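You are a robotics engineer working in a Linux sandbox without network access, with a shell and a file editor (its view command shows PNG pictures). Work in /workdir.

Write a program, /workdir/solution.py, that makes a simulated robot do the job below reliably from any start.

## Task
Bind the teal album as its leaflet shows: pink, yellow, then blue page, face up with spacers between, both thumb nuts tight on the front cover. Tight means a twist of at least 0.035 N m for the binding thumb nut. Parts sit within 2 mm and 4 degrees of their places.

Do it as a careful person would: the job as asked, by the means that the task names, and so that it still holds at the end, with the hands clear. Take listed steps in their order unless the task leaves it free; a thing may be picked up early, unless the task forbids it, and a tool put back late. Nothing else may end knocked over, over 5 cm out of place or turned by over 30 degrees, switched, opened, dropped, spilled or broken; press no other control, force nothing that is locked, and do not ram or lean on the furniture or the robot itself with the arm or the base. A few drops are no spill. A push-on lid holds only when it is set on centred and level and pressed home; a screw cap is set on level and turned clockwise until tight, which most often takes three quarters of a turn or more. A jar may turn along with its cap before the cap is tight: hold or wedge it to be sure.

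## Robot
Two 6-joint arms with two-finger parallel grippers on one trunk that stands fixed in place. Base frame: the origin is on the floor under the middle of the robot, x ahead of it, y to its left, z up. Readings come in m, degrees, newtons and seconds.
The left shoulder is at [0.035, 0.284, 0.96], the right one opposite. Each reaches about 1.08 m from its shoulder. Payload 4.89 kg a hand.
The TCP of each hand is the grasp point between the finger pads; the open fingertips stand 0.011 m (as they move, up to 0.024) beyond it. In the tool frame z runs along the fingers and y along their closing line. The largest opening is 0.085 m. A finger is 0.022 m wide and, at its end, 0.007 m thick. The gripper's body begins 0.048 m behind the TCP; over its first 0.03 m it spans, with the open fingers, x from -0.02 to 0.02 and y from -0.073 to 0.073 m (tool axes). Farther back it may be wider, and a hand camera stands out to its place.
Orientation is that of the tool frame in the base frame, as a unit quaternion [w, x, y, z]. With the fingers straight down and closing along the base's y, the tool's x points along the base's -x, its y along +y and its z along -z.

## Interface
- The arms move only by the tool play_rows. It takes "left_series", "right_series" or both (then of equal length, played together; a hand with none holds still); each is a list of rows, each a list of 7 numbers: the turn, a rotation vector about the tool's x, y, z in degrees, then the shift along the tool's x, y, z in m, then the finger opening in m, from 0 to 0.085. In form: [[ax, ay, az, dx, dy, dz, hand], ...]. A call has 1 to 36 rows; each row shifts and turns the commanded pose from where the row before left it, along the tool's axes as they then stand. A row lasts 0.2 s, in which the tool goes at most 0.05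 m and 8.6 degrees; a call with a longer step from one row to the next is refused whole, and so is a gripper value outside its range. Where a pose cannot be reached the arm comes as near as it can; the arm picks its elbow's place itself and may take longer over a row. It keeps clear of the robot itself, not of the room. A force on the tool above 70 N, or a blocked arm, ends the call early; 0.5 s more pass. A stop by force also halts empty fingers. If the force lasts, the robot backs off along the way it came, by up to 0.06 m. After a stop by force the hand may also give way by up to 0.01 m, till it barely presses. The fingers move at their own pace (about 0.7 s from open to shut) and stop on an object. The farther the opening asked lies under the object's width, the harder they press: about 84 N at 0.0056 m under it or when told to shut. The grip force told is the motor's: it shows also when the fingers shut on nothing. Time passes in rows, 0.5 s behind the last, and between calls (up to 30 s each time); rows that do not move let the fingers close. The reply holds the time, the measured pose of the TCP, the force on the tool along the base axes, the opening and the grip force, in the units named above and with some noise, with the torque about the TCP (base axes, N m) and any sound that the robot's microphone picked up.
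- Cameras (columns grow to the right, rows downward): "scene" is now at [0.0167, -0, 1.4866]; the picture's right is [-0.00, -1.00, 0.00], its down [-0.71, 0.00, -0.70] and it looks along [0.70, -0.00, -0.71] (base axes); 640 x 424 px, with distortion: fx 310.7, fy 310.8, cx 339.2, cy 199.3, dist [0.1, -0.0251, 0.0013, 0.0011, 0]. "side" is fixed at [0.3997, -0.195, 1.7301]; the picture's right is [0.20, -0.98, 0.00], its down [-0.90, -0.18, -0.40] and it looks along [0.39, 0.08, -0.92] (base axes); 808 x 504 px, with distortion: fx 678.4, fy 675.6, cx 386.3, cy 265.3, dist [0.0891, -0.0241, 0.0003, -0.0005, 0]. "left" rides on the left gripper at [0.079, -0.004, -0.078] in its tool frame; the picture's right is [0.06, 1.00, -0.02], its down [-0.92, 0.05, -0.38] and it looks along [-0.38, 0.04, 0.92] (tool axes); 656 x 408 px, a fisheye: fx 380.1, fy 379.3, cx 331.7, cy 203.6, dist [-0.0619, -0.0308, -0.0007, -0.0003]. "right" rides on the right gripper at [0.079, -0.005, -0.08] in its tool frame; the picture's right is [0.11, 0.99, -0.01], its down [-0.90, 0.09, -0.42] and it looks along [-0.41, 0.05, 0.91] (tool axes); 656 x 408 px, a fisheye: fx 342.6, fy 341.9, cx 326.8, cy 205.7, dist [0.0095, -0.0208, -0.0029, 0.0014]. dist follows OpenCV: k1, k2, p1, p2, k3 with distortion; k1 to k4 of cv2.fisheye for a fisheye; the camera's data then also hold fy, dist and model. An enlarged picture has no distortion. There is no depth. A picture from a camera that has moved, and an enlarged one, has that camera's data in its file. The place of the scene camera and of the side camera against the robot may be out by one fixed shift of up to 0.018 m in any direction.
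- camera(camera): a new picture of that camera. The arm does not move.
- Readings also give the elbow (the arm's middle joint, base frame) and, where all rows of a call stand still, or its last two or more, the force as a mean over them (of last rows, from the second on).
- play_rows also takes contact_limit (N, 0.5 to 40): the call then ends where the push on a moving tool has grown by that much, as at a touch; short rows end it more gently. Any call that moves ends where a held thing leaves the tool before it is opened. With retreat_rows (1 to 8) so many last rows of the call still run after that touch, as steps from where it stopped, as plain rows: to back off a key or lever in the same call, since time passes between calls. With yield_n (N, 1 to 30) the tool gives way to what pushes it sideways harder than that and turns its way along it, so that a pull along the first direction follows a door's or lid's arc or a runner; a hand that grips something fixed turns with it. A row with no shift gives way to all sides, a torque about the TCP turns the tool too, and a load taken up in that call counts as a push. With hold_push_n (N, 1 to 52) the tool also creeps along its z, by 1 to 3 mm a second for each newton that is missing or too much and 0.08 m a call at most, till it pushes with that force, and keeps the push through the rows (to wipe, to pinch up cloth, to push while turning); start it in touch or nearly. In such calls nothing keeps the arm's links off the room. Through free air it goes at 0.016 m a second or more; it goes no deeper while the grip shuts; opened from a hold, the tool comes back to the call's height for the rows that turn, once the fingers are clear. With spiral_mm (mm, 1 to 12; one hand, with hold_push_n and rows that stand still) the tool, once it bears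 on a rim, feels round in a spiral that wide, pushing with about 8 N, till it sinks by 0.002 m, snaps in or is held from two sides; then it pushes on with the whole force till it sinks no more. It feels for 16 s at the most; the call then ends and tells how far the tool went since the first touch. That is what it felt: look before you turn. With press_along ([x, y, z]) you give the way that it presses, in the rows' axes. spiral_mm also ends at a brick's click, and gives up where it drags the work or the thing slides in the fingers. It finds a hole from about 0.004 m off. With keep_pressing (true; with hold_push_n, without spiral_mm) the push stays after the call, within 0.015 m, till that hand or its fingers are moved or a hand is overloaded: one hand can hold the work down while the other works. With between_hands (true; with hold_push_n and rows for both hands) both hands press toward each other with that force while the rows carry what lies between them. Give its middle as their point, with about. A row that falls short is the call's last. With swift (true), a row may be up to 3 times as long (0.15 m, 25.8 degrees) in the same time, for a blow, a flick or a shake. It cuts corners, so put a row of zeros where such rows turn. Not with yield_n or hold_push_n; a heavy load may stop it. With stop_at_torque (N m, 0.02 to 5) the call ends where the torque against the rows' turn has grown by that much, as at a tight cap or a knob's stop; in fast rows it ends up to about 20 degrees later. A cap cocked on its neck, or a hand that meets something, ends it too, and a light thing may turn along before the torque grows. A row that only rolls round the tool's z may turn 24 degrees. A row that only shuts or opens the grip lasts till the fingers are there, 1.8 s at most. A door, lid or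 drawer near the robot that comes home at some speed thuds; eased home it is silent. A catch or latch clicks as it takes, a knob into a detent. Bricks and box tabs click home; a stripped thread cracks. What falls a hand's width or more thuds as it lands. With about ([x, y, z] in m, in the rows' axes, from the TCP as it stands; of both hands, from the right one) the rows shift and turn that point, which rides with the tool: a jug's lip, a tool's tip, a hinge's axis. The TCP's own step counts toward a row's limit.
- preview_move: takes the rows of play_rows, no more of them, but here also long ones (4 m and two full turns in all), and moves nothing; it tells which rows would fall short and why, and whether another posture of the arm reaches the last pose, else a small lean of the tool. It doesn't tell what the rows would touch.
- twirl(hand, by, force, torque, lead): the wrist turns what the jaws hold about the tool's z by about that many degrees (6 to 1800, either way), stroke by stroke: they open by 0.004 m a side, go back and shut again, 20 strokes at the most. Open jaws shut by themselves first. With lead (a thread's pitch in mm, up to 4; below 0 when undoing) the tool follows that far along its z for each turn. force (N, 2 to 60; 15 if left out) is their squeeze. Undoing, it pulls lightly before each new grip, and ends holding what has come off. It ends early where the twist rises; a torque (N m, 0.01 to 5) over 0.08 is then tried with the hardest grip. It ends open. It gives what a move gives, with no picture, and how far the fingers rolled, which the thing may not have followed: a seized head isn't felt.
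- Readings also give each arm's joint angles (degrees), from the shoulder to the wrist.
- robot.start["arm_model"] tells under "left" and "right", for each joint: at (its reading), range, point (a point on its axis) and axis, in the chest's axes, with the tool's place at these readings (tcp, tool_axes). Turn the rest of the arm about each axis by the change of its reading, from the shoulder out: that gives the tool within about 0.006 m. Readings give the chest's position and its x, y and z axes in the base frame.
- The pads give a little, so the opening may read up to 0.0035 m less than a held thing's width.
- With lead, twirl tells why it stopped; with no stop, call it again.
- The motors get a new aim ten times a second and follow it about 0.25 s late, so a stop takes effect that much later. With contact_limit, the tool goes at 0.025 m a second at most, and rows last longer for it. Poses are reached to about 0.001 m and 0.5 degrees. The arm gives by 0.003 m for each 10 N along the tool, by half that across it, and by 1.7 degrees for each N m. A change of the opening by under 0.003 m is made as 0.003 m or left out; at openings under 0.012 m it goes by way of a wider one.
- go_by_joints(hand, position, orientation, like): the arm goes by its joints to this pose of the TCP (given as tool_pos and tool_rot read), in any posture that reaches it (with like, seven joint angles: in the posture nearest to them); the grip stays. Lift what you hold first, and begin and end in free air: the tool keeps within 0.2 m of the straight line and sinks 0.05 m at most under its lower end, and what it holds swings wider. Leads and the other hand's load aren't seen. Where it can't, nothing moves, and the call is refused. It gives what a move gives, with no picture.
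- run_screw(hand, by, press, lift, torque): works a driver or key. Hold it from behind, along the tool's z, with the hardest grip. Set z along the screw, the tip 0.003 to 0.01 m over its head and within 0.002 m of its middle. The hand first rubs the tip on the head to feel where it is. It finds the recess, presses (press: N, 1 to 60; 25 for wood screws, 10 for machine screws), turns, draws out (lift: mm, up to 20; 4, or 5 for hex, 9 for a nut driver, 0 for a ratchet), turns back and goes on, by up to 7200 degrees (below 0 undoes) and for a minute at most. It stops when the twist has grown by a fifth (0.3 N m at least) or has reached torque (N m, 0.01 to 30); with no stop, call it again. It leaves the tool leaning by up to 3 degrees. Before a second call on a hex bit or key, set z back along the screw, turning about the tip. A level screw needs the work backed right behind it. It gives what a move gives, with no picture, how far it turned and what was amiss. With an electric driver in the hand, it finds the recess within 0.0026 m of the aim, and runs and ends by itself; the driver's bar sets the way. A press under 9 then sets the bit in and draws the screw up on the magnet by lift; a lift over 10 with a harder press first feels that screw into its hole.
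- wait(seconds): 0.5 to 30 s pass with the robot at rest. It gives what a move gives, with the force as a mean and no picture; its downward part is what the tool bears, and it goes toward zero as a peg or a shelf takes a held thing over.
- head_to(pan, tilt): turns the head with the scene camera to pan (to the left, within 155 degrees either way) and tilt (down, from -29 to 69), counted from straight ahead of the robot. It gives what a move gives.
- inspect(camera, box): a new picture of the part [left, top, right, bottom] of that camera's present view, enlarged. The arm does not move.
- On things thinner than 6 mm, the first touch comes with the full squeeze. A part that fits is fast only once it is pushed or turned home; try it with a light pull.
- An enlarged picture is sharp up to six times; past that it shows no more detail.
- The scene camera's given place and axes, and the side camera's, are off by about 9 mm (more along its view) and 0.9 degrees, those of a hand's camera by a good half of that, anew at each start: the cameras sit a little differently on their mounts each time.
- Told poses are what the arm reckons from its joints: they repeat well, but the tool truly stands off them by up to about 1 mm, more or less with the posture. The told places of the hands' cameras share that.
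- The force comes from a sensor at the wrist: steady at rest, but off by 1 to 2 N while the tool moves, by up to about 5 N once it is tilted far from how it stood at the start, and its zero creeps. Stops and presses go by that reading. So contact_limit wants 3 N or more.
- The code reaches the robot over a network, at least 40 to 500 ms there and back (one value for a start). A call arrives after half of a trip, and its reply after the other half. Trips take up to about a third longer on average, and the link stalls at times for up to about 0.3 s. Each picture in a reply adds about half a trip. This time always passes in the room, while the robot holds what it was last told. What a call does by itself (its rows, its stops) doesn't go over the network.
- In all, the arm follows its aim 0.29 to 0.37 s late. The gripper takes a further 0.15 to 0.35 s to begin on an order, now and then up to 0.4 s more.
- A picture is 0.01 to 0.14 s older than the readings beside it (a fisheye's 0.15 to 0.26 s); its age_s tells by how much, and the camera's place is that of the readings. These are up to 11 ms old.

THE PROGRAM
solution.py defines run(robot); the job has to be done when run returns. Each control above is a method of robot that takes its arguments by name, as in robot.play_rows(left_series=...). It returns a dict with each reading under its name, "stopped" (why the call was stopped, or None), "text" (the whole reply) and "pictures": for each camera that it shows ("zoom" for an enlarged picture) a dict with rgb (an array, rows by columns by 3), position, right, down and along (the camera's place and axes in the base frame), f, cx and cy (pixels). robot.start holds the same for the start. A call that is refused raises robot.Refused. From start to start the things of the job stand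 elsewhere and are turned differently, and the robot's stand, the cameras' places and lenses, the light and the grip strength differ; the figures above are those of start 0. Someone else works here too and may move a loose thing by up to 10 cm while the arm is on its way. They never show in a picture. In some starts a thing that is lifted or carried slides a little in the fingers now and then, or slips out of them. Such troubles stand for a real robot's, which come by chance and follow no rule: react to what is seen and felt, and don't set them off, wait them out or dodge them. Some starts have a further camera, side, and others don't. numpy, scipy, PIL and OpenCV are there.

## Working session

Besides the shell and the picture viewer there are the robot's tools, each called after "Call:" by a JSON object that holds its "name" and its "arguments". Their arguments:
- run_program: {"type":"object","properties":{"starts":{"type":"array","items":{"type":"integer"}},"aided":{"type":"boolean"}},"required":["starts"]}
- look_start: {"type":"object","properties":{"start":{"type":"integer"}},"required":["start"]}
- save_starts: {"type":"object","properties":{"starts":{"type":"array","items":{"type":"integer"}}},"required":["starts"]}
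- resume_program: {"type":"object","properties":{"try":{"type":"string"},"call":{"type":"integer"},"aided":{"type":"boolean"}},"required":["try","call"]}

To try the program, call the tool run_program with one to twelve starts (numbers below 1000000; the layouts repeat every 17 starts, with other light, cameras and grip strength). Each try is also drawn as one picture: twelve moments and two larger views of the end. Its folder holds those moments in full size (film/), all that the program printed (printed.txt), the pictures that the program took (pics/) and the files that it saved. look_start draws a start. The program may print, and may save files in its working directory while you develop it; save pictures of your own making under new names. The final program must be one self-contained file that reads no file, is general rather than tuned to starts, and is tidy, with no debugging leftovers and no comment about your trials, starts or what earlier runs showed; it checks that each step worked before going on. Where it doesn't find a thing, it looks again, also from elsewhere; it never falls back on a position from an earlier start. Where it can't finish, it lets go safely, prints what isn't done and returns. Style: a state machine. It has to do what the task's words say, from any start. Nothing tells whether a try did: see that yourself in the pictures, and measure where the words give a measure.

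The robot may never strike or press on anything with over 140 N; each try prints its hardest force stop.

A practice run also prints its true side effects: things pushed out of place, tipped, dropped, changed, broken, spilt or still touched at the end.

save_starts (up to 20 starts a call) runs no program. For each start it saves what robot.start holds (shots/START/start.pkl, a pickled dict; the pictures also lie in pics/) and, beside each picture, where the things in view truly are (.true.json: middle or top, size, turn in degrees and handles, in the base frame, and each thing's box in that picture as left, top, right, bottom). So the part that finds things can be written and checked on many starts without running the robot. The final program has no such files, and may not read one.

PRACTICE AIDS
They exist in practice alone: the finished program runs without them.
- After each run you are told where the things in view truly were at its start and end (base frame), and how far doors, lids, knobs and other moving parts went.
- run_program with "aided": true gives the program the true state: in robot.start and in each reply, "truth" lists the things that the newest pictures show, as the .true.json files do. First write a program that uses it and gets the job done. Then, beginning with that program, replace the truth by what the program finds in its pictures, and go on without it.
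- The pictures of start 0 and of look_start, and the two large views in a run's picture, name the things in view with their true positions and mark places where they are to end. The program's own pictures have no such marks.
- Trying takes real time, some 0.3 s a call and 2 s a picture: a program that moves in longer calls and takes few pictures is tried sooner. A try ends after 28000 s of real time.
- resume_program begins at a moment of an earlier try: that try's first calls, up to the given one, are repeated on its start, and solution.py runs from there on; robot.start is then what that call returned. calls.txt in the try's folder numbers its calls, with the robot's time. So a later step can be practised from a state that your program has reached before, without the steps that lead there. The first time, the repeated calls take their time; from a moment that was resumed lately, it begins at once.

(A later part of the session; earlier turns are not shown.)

```bash
cd /workdir && ls -la . src dev && cat src/00_head.py src/10_geometry.py src/20_view.py
```

```text
.:
total 56
drwxr-xr-x  8 agent agent  4096 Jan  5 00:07 .
drwxr-xr-x 22 root  root   4096 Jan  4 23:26 ..
drwxr-xr-x  2 agent agent  4096 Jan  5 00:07 dev
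drwxr-xr-x  2 agent agent  4096 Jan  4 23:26 pics
drwxr-xr-x 15 agent agent  4096 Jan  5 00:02 runs
drwxr-xr-x 42 agent agent  4096 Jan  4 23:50 shots
-rw-r--r--  1 agent agent 18496 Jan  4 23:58 solution.py
drwxr-xr-x  2 agent agent  4096 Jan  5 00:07 src
drwxr-xr-x  3 agent agent  4096 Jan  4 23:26 start0

dev:
total 4468
drwxr-xr-x 2 agent agent    4096 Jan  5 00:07 .
drwxr-xr-x 8 agent agent    4096 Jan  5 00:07 ..
-rw-r--r-- 1 agent agent     708 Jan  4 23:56 an1.py
-rw-r--r-- 1 agent agent     889 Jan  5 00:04 cal.py
-rw-r--r-- 1 agent agent    3302 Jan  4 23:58 collect1.py
-rw-r--r-- 1 agent agent    2511 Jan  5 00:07 common.py
-rw-r--r-- 1 agent agent     757 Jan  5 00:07 det.py
-rw-r--r-- 1 agent agent    1958 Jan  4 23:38 lib0.py
-rw-r--r-- 1 agent agent     996 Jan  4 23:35 lst.py
-rw-r--r-- 1 agent agent 1766548 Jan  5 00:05 m.png
-rw-r--r-- 1 agent agent 2757966 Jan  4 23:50 m2.png
-rw-r--r-- 1 agent agent     704 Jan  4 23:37 mont.py
-rw-r--r-- 1 agent agent    3064 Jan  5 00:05 t.py

src:
total 64
drwxr-xr-x 2 agent agent  4096 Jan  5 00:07 .
drwxr-xr-x 8 agent agent  4096 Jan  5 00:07 ..
-rw-r--r-- 1 agent agent   556 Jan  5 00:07 00_head.py
-rw-r--r-- 1 agent agent  2285 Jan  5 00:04 10_geometry.py
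-rw-r--r-- 1 agent agent  3816 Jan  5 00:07 20_view.py
-rw-r--r-- 1 agent agent  4820 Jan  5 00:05 25_fit.py
-rw-r--r-- 1 agent agent  3406 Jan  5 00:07 28_kit.py
-rw-r--r-- 1 agent agent 10130 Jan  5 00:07 30_detect.py
-rw-r--r-- 1 agent agent  5028 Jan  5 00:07 35_calib.py
-rw-r--r-- 1 agent agent  8976 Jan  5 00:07 50_arm.py
import colorsys
import itertools

import cv2
import numpy as np
from scipy import ndimage
from scipy.optimize import least_squares
from scipy.spatial import cKDTree
from scipy.spatial.transform import Rotation

UP = np.array([0.0, 0.0, 1.0])
MAX_OPENING = 0.085
MAX_ROWS = 36

BACK, FRONT, SPACER, NUT = "back cover", "front cover", "spacer", "thumb nut"
PINK, YELLOW, BLUE = "pink page", "yellow page", "blue page"
STEPS = (SPACER, PINK, SPACER, YELLOW, SPACER, BLUE, SPACER, FRONT, NUT, NUT)
MAT_THICKNESS = 0.006
MAT_TINT = np.array([0.96, 0.97, 1.07])


# ---------------------------------------------------------------- geometry

def unit(v):
    v = np.asarray(v, float)
    return v / np.linalg.norm(v, axis=-1, keepdims=True)


def norm(v):
    return np.linalg.norm(v, axis=-1)


def bearing(v):
    return np.degrees(np.arctan2(v[1], v[0]))


def level(degrees):
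    """The horizontal unit vector with this bearing."""
    return np.array([np.cos(np.radians(degrees)), np.sin(np.radians(degrees)), 0.0])


def angle_between(a, b):
    return np.degrees(np.arccos(np.clip(unit(a) @ unit(b), -1, 1)))


def turn(axis, degrees):
    return Rotation.from_rotvec(unit(axis) * degrees, degrees=True).as_matrix()


def swing(a, b):
    """The smallest rotation that takes direction a to direction b."""
    axis = np.cross(a, b)
    return np.eye(3) if norm(axis) < 1e-9 else turn(axis, angle_between(a, b))


def pointing_down(heading):
    """Tool axes with the fingers down and the hand camera toward this bearing."""
    x = level(heading)
    return np.column_stack([x, np.cross(x, UP), -UP])


def box_corners(low, high):
    return np.array(list(itertools.product(*zip(low, high))), float)


class Pose:
    """A rigid transform: R holds the axes as columns, p is the origin."""

    def __init__(self, R=None, p=(0, 0, 0)):
        self.R = np.eye(3) if R is None else np.array(R, float)
        self.p = np.array(p, float)

    @staticmethod
    def from_vector(v):
        return Pose(Rotation.from_rotvec(v[:3]).as_matrix(), v[3:6])

    def __matmul__(self, other):
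        return Pose(self.R @ other.R, self(other.p))

    def __call__(self, points):
        return np.asarray(points, float) @ self.R.T + self.p

    def inverse(self):
        return Pose(self.R.T, -self.R.T @ self.p)

    def shifted(self, by):
        return Pose(self.R, self.p + by)

    def at_height(self, z):
        return Pose(self.R, [self.p[0], self.p[1], z])

    def levelled(self):
        return Pose(swing(self.R[:, 2], UP) @ self.R, self.p)

    def angle_to(self, other):
        return np.degrees(Rotation.from_matrix(self.R.T @ other.R).magnitude())

    @property
    def tilt(self):
        return angle_between(self.R[:, 2], UP)

    @property
    def yaw(self):
        return bearing(self.R[:, 0])


HALF_TURN = Pose(turn(UP, 180))


# ---------------------------------------------------------------- pictures

class View:
    """A picture with its camera. A hand camera's view also knows its arm."""

    def __init__(self, picture, arm=None):
        self.rgb = np.asarray(picture["rgb"], np.float32)
        axes = np.column_stack([picture["right"], picture["down"], picture["along"]])
        self.told = Pose(Rotation.from_matrix(axes).as_matrix(), picture["position"])
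        self.focal = np.array([picture["f"], picture.get("fy", picture["f"])], float)
        self.centre = np.array([picture["cx"], picture["cy"]], float)
        self.model = picture.get("model")
        self.dist = picture.get("dist")
        self.size = np.array(self.rgb.shape[1::-1])
        self.clear = np.ones(self.rgb.shape[:2], np.uint8)
        self.pose = self.told
        self.tool = None
        self.cast = np.ones(3)
        if arm is not None:
            self.pose = self.told @ arm.camera_error
            self.tool = self.told @ arm.camera_told.inverse()
            self.cast = arm.colour_cast
            self._mask_fingers(arm.width)

    def _mask_fingers(self, width):
        for corners in finger_hulls(width):
            outline = cv2.convexHull(np.clip(self.project(self.tool(corners)), -2e4, 2e4).astype(np.int32))
            cv2.fillConvexPoly(self.clear, outline, 0)

    def pixels(self, local):
        """Pixels of points that are given in the camera's own axes."""
        xy = local[..., :2] / np.maximum(local[..., 2:], 1e-4)
        r = np.maximum(norm(xy), 1e-9)[..., None]
        if self.model == "fisheye":
            a = np.arctan(r)
            xy = xy / r * a * (1 + sum(k * a ** (2 * i + 2) for i, k in enumerate(self.dist)))
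        elif self.dist is not None:
            r2 = np.minimum(r * r, 2.5)
            xy = xy * (1 + self.dist[0] * r2 + self.dist[1] * r2 * r2)
        return xy * self.focal + self.centre

    def project(self, points):
        return self.pixels((np.asarray(points, float) - self.pose.p) @ self.pose.R)

    def rays(self, pixels):
        """Directions in the base frame, for any picture but a whole fisheye's."""
        seen = (np.asarray(pixels, float) - self.centre) / self.focal
        xy = seen
        if self.dist is not None:
            for _ in range(8):
                r2 = norm(xy)[..., None] ** 2
                xy = seen / (1 + self.dist[0] * r2 + self.dist[1] * r2 * r2)
        return unit(np.concatenate([xy, np.ones_like(xy[..., :1])], -1)) @ self.pose.R.T

    def on_level(self, pixels, z):
        rays = self.rays(pixels)
        return self.pose.p + rays * (z - self.pose.p[2]) / rays[..., 2:]

    def sample(self, points):
        """Colours at a 2-D array of points, and whether each point is in clear view."""
        px = self.project(points).astype(np.float32)
        colours = cv2.remap(self.rgb, px, None, cv2.INTER_LINEAR, borderMode=cv2.BORDER_REPLICATE)
        return colours, cv2.remap(self.clear, px, None, cv2.INTER_NEAREST) > 0

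    def pixel_size(self, point):
        return norm(np.asarray(point) - self.pose.p) / self.focal[0]


class Plan:
    """A view redrawn as seen straight onto the x-y plane of a frame."""

    def __init__(self, view, frame, half_size, step):
        self.view, self.frame, self.step = view, frame, step
        self.half = np.round(np.broadcast_to(half_size, 2) / step).astype(int)
        grid = np.stack(np.meshgrid(*(np.arange(2 * n + 1) for n in self.half)), -1)
        self.rgb, self.clear = view.sample(self.points(grid))

    def points(self, pixels):
        xy = (np.asarray(pixels, float) - self.half) * self.step
        return self.frame(np.concatenate([xy, np.zeros_like(xy[..., :1])], -1))

    def pixels(self, points):
        return self.frame.inverse()(points)[..., :2] / self.step + self.half
```

```bash
cd /workdir && cat src/25_fit.py src/28_kit.py src/30_detect.py
```

```text
# ---------------------------------------------------------------- fitting outlines to pictures

class Edges:
    """Points along the rim of a face, each with the direction that leaves the face."""

    def __init__(self, points, normals):
        self.points, self.normals = np.array(points, float), np.array(normals, float)

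    @staticmethod
    def circle(centre, radius, count=32, hole=False):
        spokes = np.array([level(360 * k / count) for k in range(count)])
        return Edges(centre + radius * spokes, -spokes if hole else spokes)

    @staticmethod
    def polygon(corners, spacing=0.002):
        """Corners go anticlockwise."""
        points, normals = [], []
        for a, b in zip(corners, np.roll(corners, -1, 0)):
            for t in np.linspace(0, 1, int(norm(b - a) / spacing) + 2)[1:-1]:
                points.append(a + t * (b - a))
                normals.append(unit(np.cross(b - a, UP)))
        return Edges(points, normals)

    @staticmethod
    def rectangle(x_low, x_high, width, z=0.0, spacing=0.002):
        y = width / 2
        return Edges.polygon(np.array([(x_low, -y, z), (x_high, -y, z), (x_high, y, z), (x_low, y, z)]), spacing)

    def __add__(self, other):
        return Edges(np.vstack([self.points, other.points]), np.vstack([self.normals, other.normals]))


def trace_edges(view, edges, pose, reach, share=0.35):
    """Walk off the face at each edge point and find the first clear change of colour.

    Returns how far along its normal each change lies (nan for none), and which points are in view."""
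    points, normals = pose(edges.points), edges.normals @ pose.R.T
    pixel = view.pixel_size(points.mean(0))
    reach = max(reach, 2.5 * pixel) + 2 * pixel
    offsets = np.arange(-reach, reach, pixel / 2)
    walk = points[:, None] + offsets[:, None] * normals[:, None]
    aside = np.cross(normals, pose.R[:, 2])[:, None] * pixel
    samples = [view.sample(walk + k * aside) for k in (-1, 0, 1)]
    colours = np.sqrt(np.mean([c for c, _ in samples], 0) + 8)
    seen = samples[1][1].all(1)
    slope = norm(ndimage.gaussian_filter1d(colours, 1.5, axis=1, order=1, mode="nearest"))
    least = np.maximum(share * slope.max(1, keepdims=True), max(0.05, 4 * np.percentile(slope, 30)))
    peaks = (slope[:, 1:-1] >= slope[:, :-2]) & (slope[:, 1:-1] > slope[:, 2:]) & (slope[:, 1:-1] > least)
    peaks[:, :2] = peaks[:, -2:] = False
    rows, first = np.arange(len(points)), peaks.argmax(1) + 1
    before, top, after = (slope[rows, first + k] for k in (-1, 0, 1))
    exact = offsets[first] + pixel / 4 * (after - before) / np.maximum(2 * top - before - after, 1e-6)
    return np.where(peaks.any(1) & seen, exact, np.nan), seen


def fit_edges(views, edges, pose, freedom, reaches=(0.003, 0.0015, 0.0007), share=0.35):
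    """Move a pose until its edges lie on those in the pictures.

    freedom: how far the pose is expected to be off, as (tilt, turn in degrees; sideways, height in m)."""
    tilt, spin, side, height = freedom
    spread = np.array([*np.radians([tilt, tilt, spin]), side, side, height])
    middle = pose(edges.points.mean(0))

    def moved(x):
        R = Rotation.from_rotvec(x[:3] * spread[:3]).as_matrix()
        return Pose(R @ pose.R, middle + R @ (pose.p - middle) + x[3:] * spread[3:])

    x = np.zeros(6)
    for reach in reaches:
        now, marks = moved(x), []
        for view in views:
            offsets, _ = trace_edges(view, edges, now, reach, share)
            hit = np.isfinite(offsets)
            points, normals = edges.points[hit], edges.normals[hit]
            along = view.project(now(points + 1e-4 * np.cross(normals, UP))) - view.project(now(points))
            marks.append((view, points, view.project(now(points + offsets[hit, None] * normals)),
                          unit(along)[:, ::-1] * (1, -1)))

        def gaps(x):
            at = moved(x)
            return np.concatenate([((v.project(at(p)) - px) * n).sum(1) for v, p, px, n in marks])

        for _ in range(6):
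            gap = gaps(x)
            if len(gap) < 8:
                return moved(x)
            slopes = np.column_stack([(gaps(x + 1e-3 * e) - gap) / 1e-3 for e in np.eye(6)])
            width = max(1.0, 2.5 * np.median(np.abs(gap)))
            weighted = slopes.T / (1 + (gap / width) ** 2) ** 2 / (2 * width) ** 2
            x = x - np.linalg.solve(weighted @ slopes + np.eye(6), weighted @ gap + x)
    return moved(x)


def edge_support(view, edges, pose, tolerance=0.0004, share=0.35):
    """The share of the edge points in view that lie on an edge, and the share that is in view."""
    tolerance = max(tolerance, 1.2 * view.pixel_size(pose.p))
    offsets, seen = trace_edges(view, edges, pose, 2 * tolerance, share)
    return np.sum(np.abs(offsets) < tolerance) / max(seen.sum(), 1), seen.mean()


# ---------------------------------------------------------------- the kit

class Shape:
    """One kind of part. Its frame lies on its top face, midway between its holes, with z up,
    y through both holes and x away from the album's spine. `grips` lists the bearings in that
    frame along which the jaws can close on its handle, with the handle's width there."""

    def __init__(self, kind, thickness, low, high, outline, holes, hole_radius, handle, grips, knob=None):
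        self.kind, self.thickness = kind, thickness
        self.low, self.high = np.array(low), np.array(high)
        self.outline, self.knob = outline, knob
        self.holes, self.hole_radius = np.array(holes, float), hole_radius
        self.rims = [Edges.circle(hole, hole_radius, hole=True) for hole in self.holes]
        self.edges = sum(self.rims, outline)
        self.handle, self.grips = np.array(handle, float), grips
        self.handle_height = self.handle[2] or thickness
        self.middle = np.append((self.low + self.high) / 2, 0)
        self.corners = box_corners((*low, -thickness), (*high, 0))


class Kit:
    """The proportions of the album's parts, at the size that the cover is measured to have."""

    def __init__(self, cover_length):
        mm = self.mm = cover_length / 132
        self.post_height, self.tip_radius, self.post_radius = 49.9 * mm, 1.52 * mm, 2.5 * mm
        holes = np.array([(0, -28, 0), (0, 28, 0)]) * mm
        self.tips = holes + self.post_height * UP
        knob = np.array([58, 0, 8]) * mm

        def sheet(kind, length, width, thickness, knob_edges, grips):
            low, high = np.array([-10, -width / 2]) * mm, np.array([length - 10, width / 2]) * mm
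            return Shape(kind, thickness * mm, low, high, Edges.rectangle(low[0], high[0], width * mm), holes,
                         3 * mm, knob, [(a, w * mm) for a, w in grips], knob_edges)

        def block(length, width):
            return Edges.rectangle(knob[0] - length / 2 * mm, knob[0] + length / 2 * mm, width * mm, knob[2])

        hexagon = Edges.polygon(knob + 15.8 * mm * np.array([level(a) for a in range(0, 360, 60)]))
        any_way = range(0, 180, 10)
        shapes = [
            sheet(PINK, 127, 94, 2, Edges.circle(knob, 13.8 * mm), [(a, 27.6) for a in any_way]),
            sheet(YELLOW, 127, 94, 2, hexagon, [(a, 27.4) for a in (30, 90, 150)]),
            sheet(BLUE, 127, 94, 2, block(24, 24), [(0, 24), (90, 24)]),
            sheet(FRONT, 132, 100, 3, block(52, 26), [(0, 52), (90, 26)]),
            sheet(BACK, 132, 100, 3, None, []),
            Shape(SPACER, 8 * mm, (-9 * mm, -47 * mm), (9 * mm, 47 * mm),
                  Edges.rectangle(-9 * mm, 9 * mm, 94 * mm, spacing=0.0015), holes, 3 * mm, (0, 0, 0), [(0, 18 * mm)]),
            Shape(NUT, 11 * mm, (-8 * mm, -8 * mm), (8 * mm, 8 * mm), Edges.circle(np.zeros(3), 7.9 * mm, 47),
                  [(0, 0, 0)], 2.6 * mm, (0, 0, 0), [(a, 16 * mm) for a in any_way]),
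        ]
        self.shapes = {shape.kind: shape for shape in shapes}

    def __getitem__(self, kind):
        return self.shapes[kind]


class Part:
    """A part as last seen."""

    def __init__(self, shape, pose, score=1.0):
        self.shape, self.pose, self.score = shape, pose, score

    @property
    def kind(self):
        return self.shape.kind

    @property
    def middle(self):
        return self.pose(self.shape.middle)


# ---------------------------------------------------------------- finding parts

def edge_field(plan):
    """Strength (0 to 1) and doubled direction of the colour edges in a plan, thin light lines left out."""
    size = 2 * int(0.0014 / plan.step) + 1
    colours = cv2.morphologyEx(plan.rgb, cv2.MORPH_OPEN, np.ones((size, size), np.uint8))
    colours = cv2.GaussianBlur(np.sqrt(colours + 8), (0, 0), 0.7)
    dx, dy = (cv2.Sobel(colours, cv2.CV_32F, *order) / 8 for order in ((1, 0), (0, 1)))
    doubled = np.dstack([(dx * dx - dy * dy).sum(-1), (2 * dx * dy).sum(-1)])
    power = np.maximum(norm(doubled), 1e-9)
    strength = np.clip((np.sqrt(power) - 0.12) / 0.25, 0, 1) * ndimage.binary_erosion(plan.clear, iterations=3)
    return (doubled * (strength / power)[..., None]).astype(np.float32)


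def find_rectangles(plan, sizes, least):
    """Rectangles of these (length, width) sizes in a plan, as (score, size, level frame), best first."""
    field = edge_field(plan)
    side = int(2 * norm(plan.half)) + 1
    found = []
    for angle in np.arange(0, 90, 2.5):
        warp = cv2.getRotationMatrix2D(plan.half.astype(float).tolist(), angle, 1)
        warp[:, 2] += side // 2 - plan.half
        along = cv2.warpAffine(field @ level(2 * angle)[:2].astype(np.float32), warp, (side, side))
        upright = cv2.dilate(np.maximum(along, 0) ** 2, np.ones((1, 3), np.uint8))
        lying = cv2.dilate(np.minimum(along, 0) ** 2, np.ones((3, 1), np.uint8))
        for size, quarter in itertools.product(sizes, (0, 1)):
            a, b = np.round(np.roll(size, quarter) / plan.step / 2).astype(int)
            ends, flanks = cv2.blur(upright, (3, 2 * b + 1)), cv2.blur(lying, (2 * a + 1, 3))
            sides = [np.roll(ends, a, 1), np.roll(ends, -a, 1), np.roll(flanks, b, 0), np.roll(flanks, -b, 0)]
            score = sum(sides) / 4
            if score.max() < least:
                continue
            peaks = np.argwhere((score > least) & (score == cv2.dilate(score, np.ones((15, 15), np.uint8))))
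            for row, column in peaks:
                place = plan.points(cv2.invertAffineTransform(warp) @ (column, row, 1))
                found.append((score[row, column], size, Pose(plan.frame.R @ turn(UP, angle + 90 * quarter), place)))
    best = []
    for entry in sorted(found, key=lambda f: -f[0]):
        if all(norm(entry[2].p - other[2].p) > 0.012 for other in best):
            best.append(entry)
    return best


def face_colour(view, shape, pose):
    """The colour of a part's face between its holes, freed of the camera's colour cast."""
    spots = np.array([[(x, y, 0) for x in (-0.003, 0, 0.003)] for y in np.linspace(-0.04, 0.04, 17)])
    colours, seen = view.sample(pose(spots))
    return np.median(colours[seen], 0) / view.cast if seen.any() else np.zeros(3)


def colour_kind(colour):
    """Which part has this colour. Both covers answer FRONT."""
    hue, saturation, _ = colorsys.rgb_to_hsv(*colour)
    for kind, low, high, least in ((YELLOW, 40, 75, 0.35), (FRONT, 155, 200, 0.3), (BLUE, 200, 245, 0.3),
                                   (PINK, 280, 352, 0.08), (SPACER, 0, 50, 0.06)):
        if low <= 360 * hue < high and saturation > least:
            return kind
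    return None


def part_support(views, shape, pose):
    """How well outline and holes are borne out by the views: 0 to 1."""
    scores = []
    for edges in (shape.outline, sum(shape.rims[1:], shape.rims[0])):
        support, seen = np.array([edge_support(view, edges, pose) for view in views]).T
        scores.append((support * seen).sum() / max(seen.sum(), 0.3 * len(views)))
    return float(np.sqrt(np.prod(scores)))


def along_sight(view, pose, z):
    """The pose slid along the view's line of sight to another height."""
    return Pose(pose.R, view.pose.p + (pose.p - view.pose.p) * (z - view.pose.p[2]) / (pose.p[2] - view.pose.p[2]))


def find_sheets(view, kit, around, radius):
    """Pages and covers that lie level at about the height of `around`."""
    plan = Plan(view, Pose(None, around), radius, 0.001)
    size = (kit[FRONT].high - kit[FRONT].low + kit[PINK].high - kit[PINK].low) / 2
    parts = []
    for _, _, frame in find_rectangles(plan, [size], 0.6)[:10]:
        options = []
        for centred in (frame, frame @ HALF_TURN):
            kind = colour_kind(face_colour(view, kit[PINK], centred @ Pose(None, -kit[PINK].middle)))
            if kind in (PINK, YELLOW, BLUE, FRONT):
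                shape = kit[kind]
                pose = fit_edges([view], shape.outline, centred @ Pose(None, -shape.middle), (2, 3, 0.003, 0.004))
                if edge_support(view, shape.outline, pose)[0] > 0.55:
                    options.append(Part(shape, pose, part_support([view], shape, pose)))
        best = max(options, key=lambda part: part.score, default=None)
        if best and best.score > 0.55 and all(norm(best.middle - part.middle) > 0.02 for part in parts):
            parts.append(best)
    return parts


def fit_spacer(views, kit, guess, heights):
    """The spacer that the first view shows at about `guess`; it may lean on something."""
    shape, best = kit[SPACER], None
    starts = [guess] + [along_sight(views[0], guess.levelled() @ Pose(turn((0, 1, 0), roll), (aside, 0, 0)), z)
                        for roll in (0, -24, 24) for aside in (0, -0.004, 0.004) for z in heights]
    for start in starts:
        pose = fit_edges(views, shape.outline, start, (8, 3, 0.004, 0.004), (0.005, 0.003))
        pose = fit_edges(views, shape.edges, pose, (8, 3, 0.004, 0.004), (0.002, 0.001, 0.0006))
        part = Part(shape, pose, part_support(views, shape, pose))
        if best is None or part.score > best.score + 0.02:
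            best = part
        if best.score > 0.88:
            break
    return best


def find_spacers(view, kit, around, radius):
    """Brown bars of a spacer's size. Those with a low score want a closer look."""
    plan = Plan(view, Pose(None, around), radius, 0.001)
    sizes = [np.array([94, width]) * kit.mm for width in (10, 14, 18, 23)]
    parts = []
    for _, _, frame in find_rectangles(plan, sizes, 0.68)[:25]:
        guess = frame @ Pose(turn(UP, 90))
        colours, _ = view.sample(guess([[(0, y, 0) for y in np.linspace(-0.018, 0.018, 12)]]))
        plain = np.ptp(colours.mean(-1)) < 0.5 * colours.mean()
        if plain and colour_kind(face_colour(view, kit[SPACER], guess)) == SPACER:
            part = fit_spacer([view], kit, guess, [around[2]])
            if part.score > 0.3 and all(norm(part.middle - other.middle) > 0.012 for other in parts):
                parts.append(part)
    return parts


def disc_contrast(plan, radius, hole=False):
    """For each pixel, by how much a disc there is lighter (a hole: darker) than its rim, nearly all round."""
    grey = cv2.GaussianBlur(np.sqrt(plan.rgb.mean(-1) + 8), (0, 0), 1.0)
    pad = int(radius / plan.step) + 5
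    padded = cv2.copyMakeBorder(grey, pad, pad, pad, pad, cv2.BORDER_REPLICATE)

    def at(angle, distance):
        x, y = pad + np.round(level(angle)[:2] * distance).astype(int)
        return padded[y:y + grey.shape[0], x:x + grey.shape[1]]

    steps = np.array([at(a, radius / plan.step - 2.5) - at(a, radius / plan.step + 2.5) for a in range(0, 360, 20)])
    return -steps if hole else steps


def best_spots(plan, score, least, count):
    score = np.where(plan.clear, score, 0).astype(np.float32)
    peaks = np.argwhere((score > least) & (score == cv2.dilate(score, np.ones((15, 15), np.uint8))))
    peaks = sorted(peaks, key=lambda p: -score[tuple(p)])[:count]
    return [(score[tuple(p)], plan.points(p[::-1])) for p in peaks]


def find_nuts(view, kit, around, radius):
    """Upright thumb nuts whose tops are at about the height of `around`."""
    shape = kit[NUT]
    plan = Plan(view, Pose(None, around), radius, 0.0005)
    hole = np.clip(disc_contrast(plan, shape.hole_radius, hole=True), 0, 2).mean(0) / 2
    rim = np.clip(np.abs(disc_contrast(plan, shape.high[0])), 0, 1).mean(0)
    parts = []
    for _, place in best_spots(plan, hole * rim, 0.35, 12):
        pose = fit_edges([view], shape.edges, Pose(None, place), (0.1, 0.1, 0.002, 0.003), (0.0015, 0.001))
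        colours, _ = view.sample(pose([Edges.circle(np.zeros(3), 5 * kit.mm).points]))
        red, green, blue = np.median(colours[0], 0) / view.cast
        plain = np.ptp(np.percentile(colours.mean(-1), (10, 90))) < 0.3 * colours.mean()
        part = Part(shape, pose, part_support([view], shape, pose))
        if plain and min(red, green) > 0.85 * blue and part.score > 0.75:
            parts.append(part)
    return parts


def find_tip(view, kit, near, radius):
    """The flat end of a post within `radius` of `near`, at that height, as (score, point) candidates."""
    plan = Plan(view, Pose(None, near), radius, 0.00012)
    steps = np.sort(disc_contrast(plan, kit.tip_radius), 0)
    rim = Edges.circle(np.zeros(3), kit.tip_radius)
    tips = []
    for _, place in best_spots(plan, np.clip(steps, -1, 1.5).mean(0), 0.35, 6):
        pose = fit_edges([view], rim, Pose(None, place), (0.01, 0.01, 0.001, 1e-6), (0.0005, 0.0003), share=0.2)
        chamfer = Edges.circle(-1.0 * kit.mm * UP, 2.05 * kit.mm).points
        red, _, blue = (view.sample(pose([chamfer]))[0][0] / view.cast).T
        brass = np.mean(red > 1.25 * blue)
        support = edge_support(view, rim, pose, 0.00015, share=0.2)
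        if brass > 0.55 and np.prod(support) > 0.6:
            tips.append((brass + np.prod(support), pose.p))
    return sorted(tips, key=lambda tip: -tip[0])


def find_posts(view, kit, album, radius=0.006):
    """The album's frame as the tips of both posts show it, or None."""
    expected = album(kit.tips)
    pitch = norm(expected[1] - expected[0])
    pairs = [(a[0] + b[0], a[1], b[1])
             for a, b in itertools.product(*(find_tip(view, kit, tip, radius) for tip in expected))
             if abs(norm(b[1] - a[1]) - pitch) < 0.001]
    if not pairs:
        return None
    _, a, b = max(pairs, key=lambda pair: pair[0])
    return Pose(turn(UP, bearing(b - a) - 90), (a + b) / 2 - kit.post_height * UP)
```

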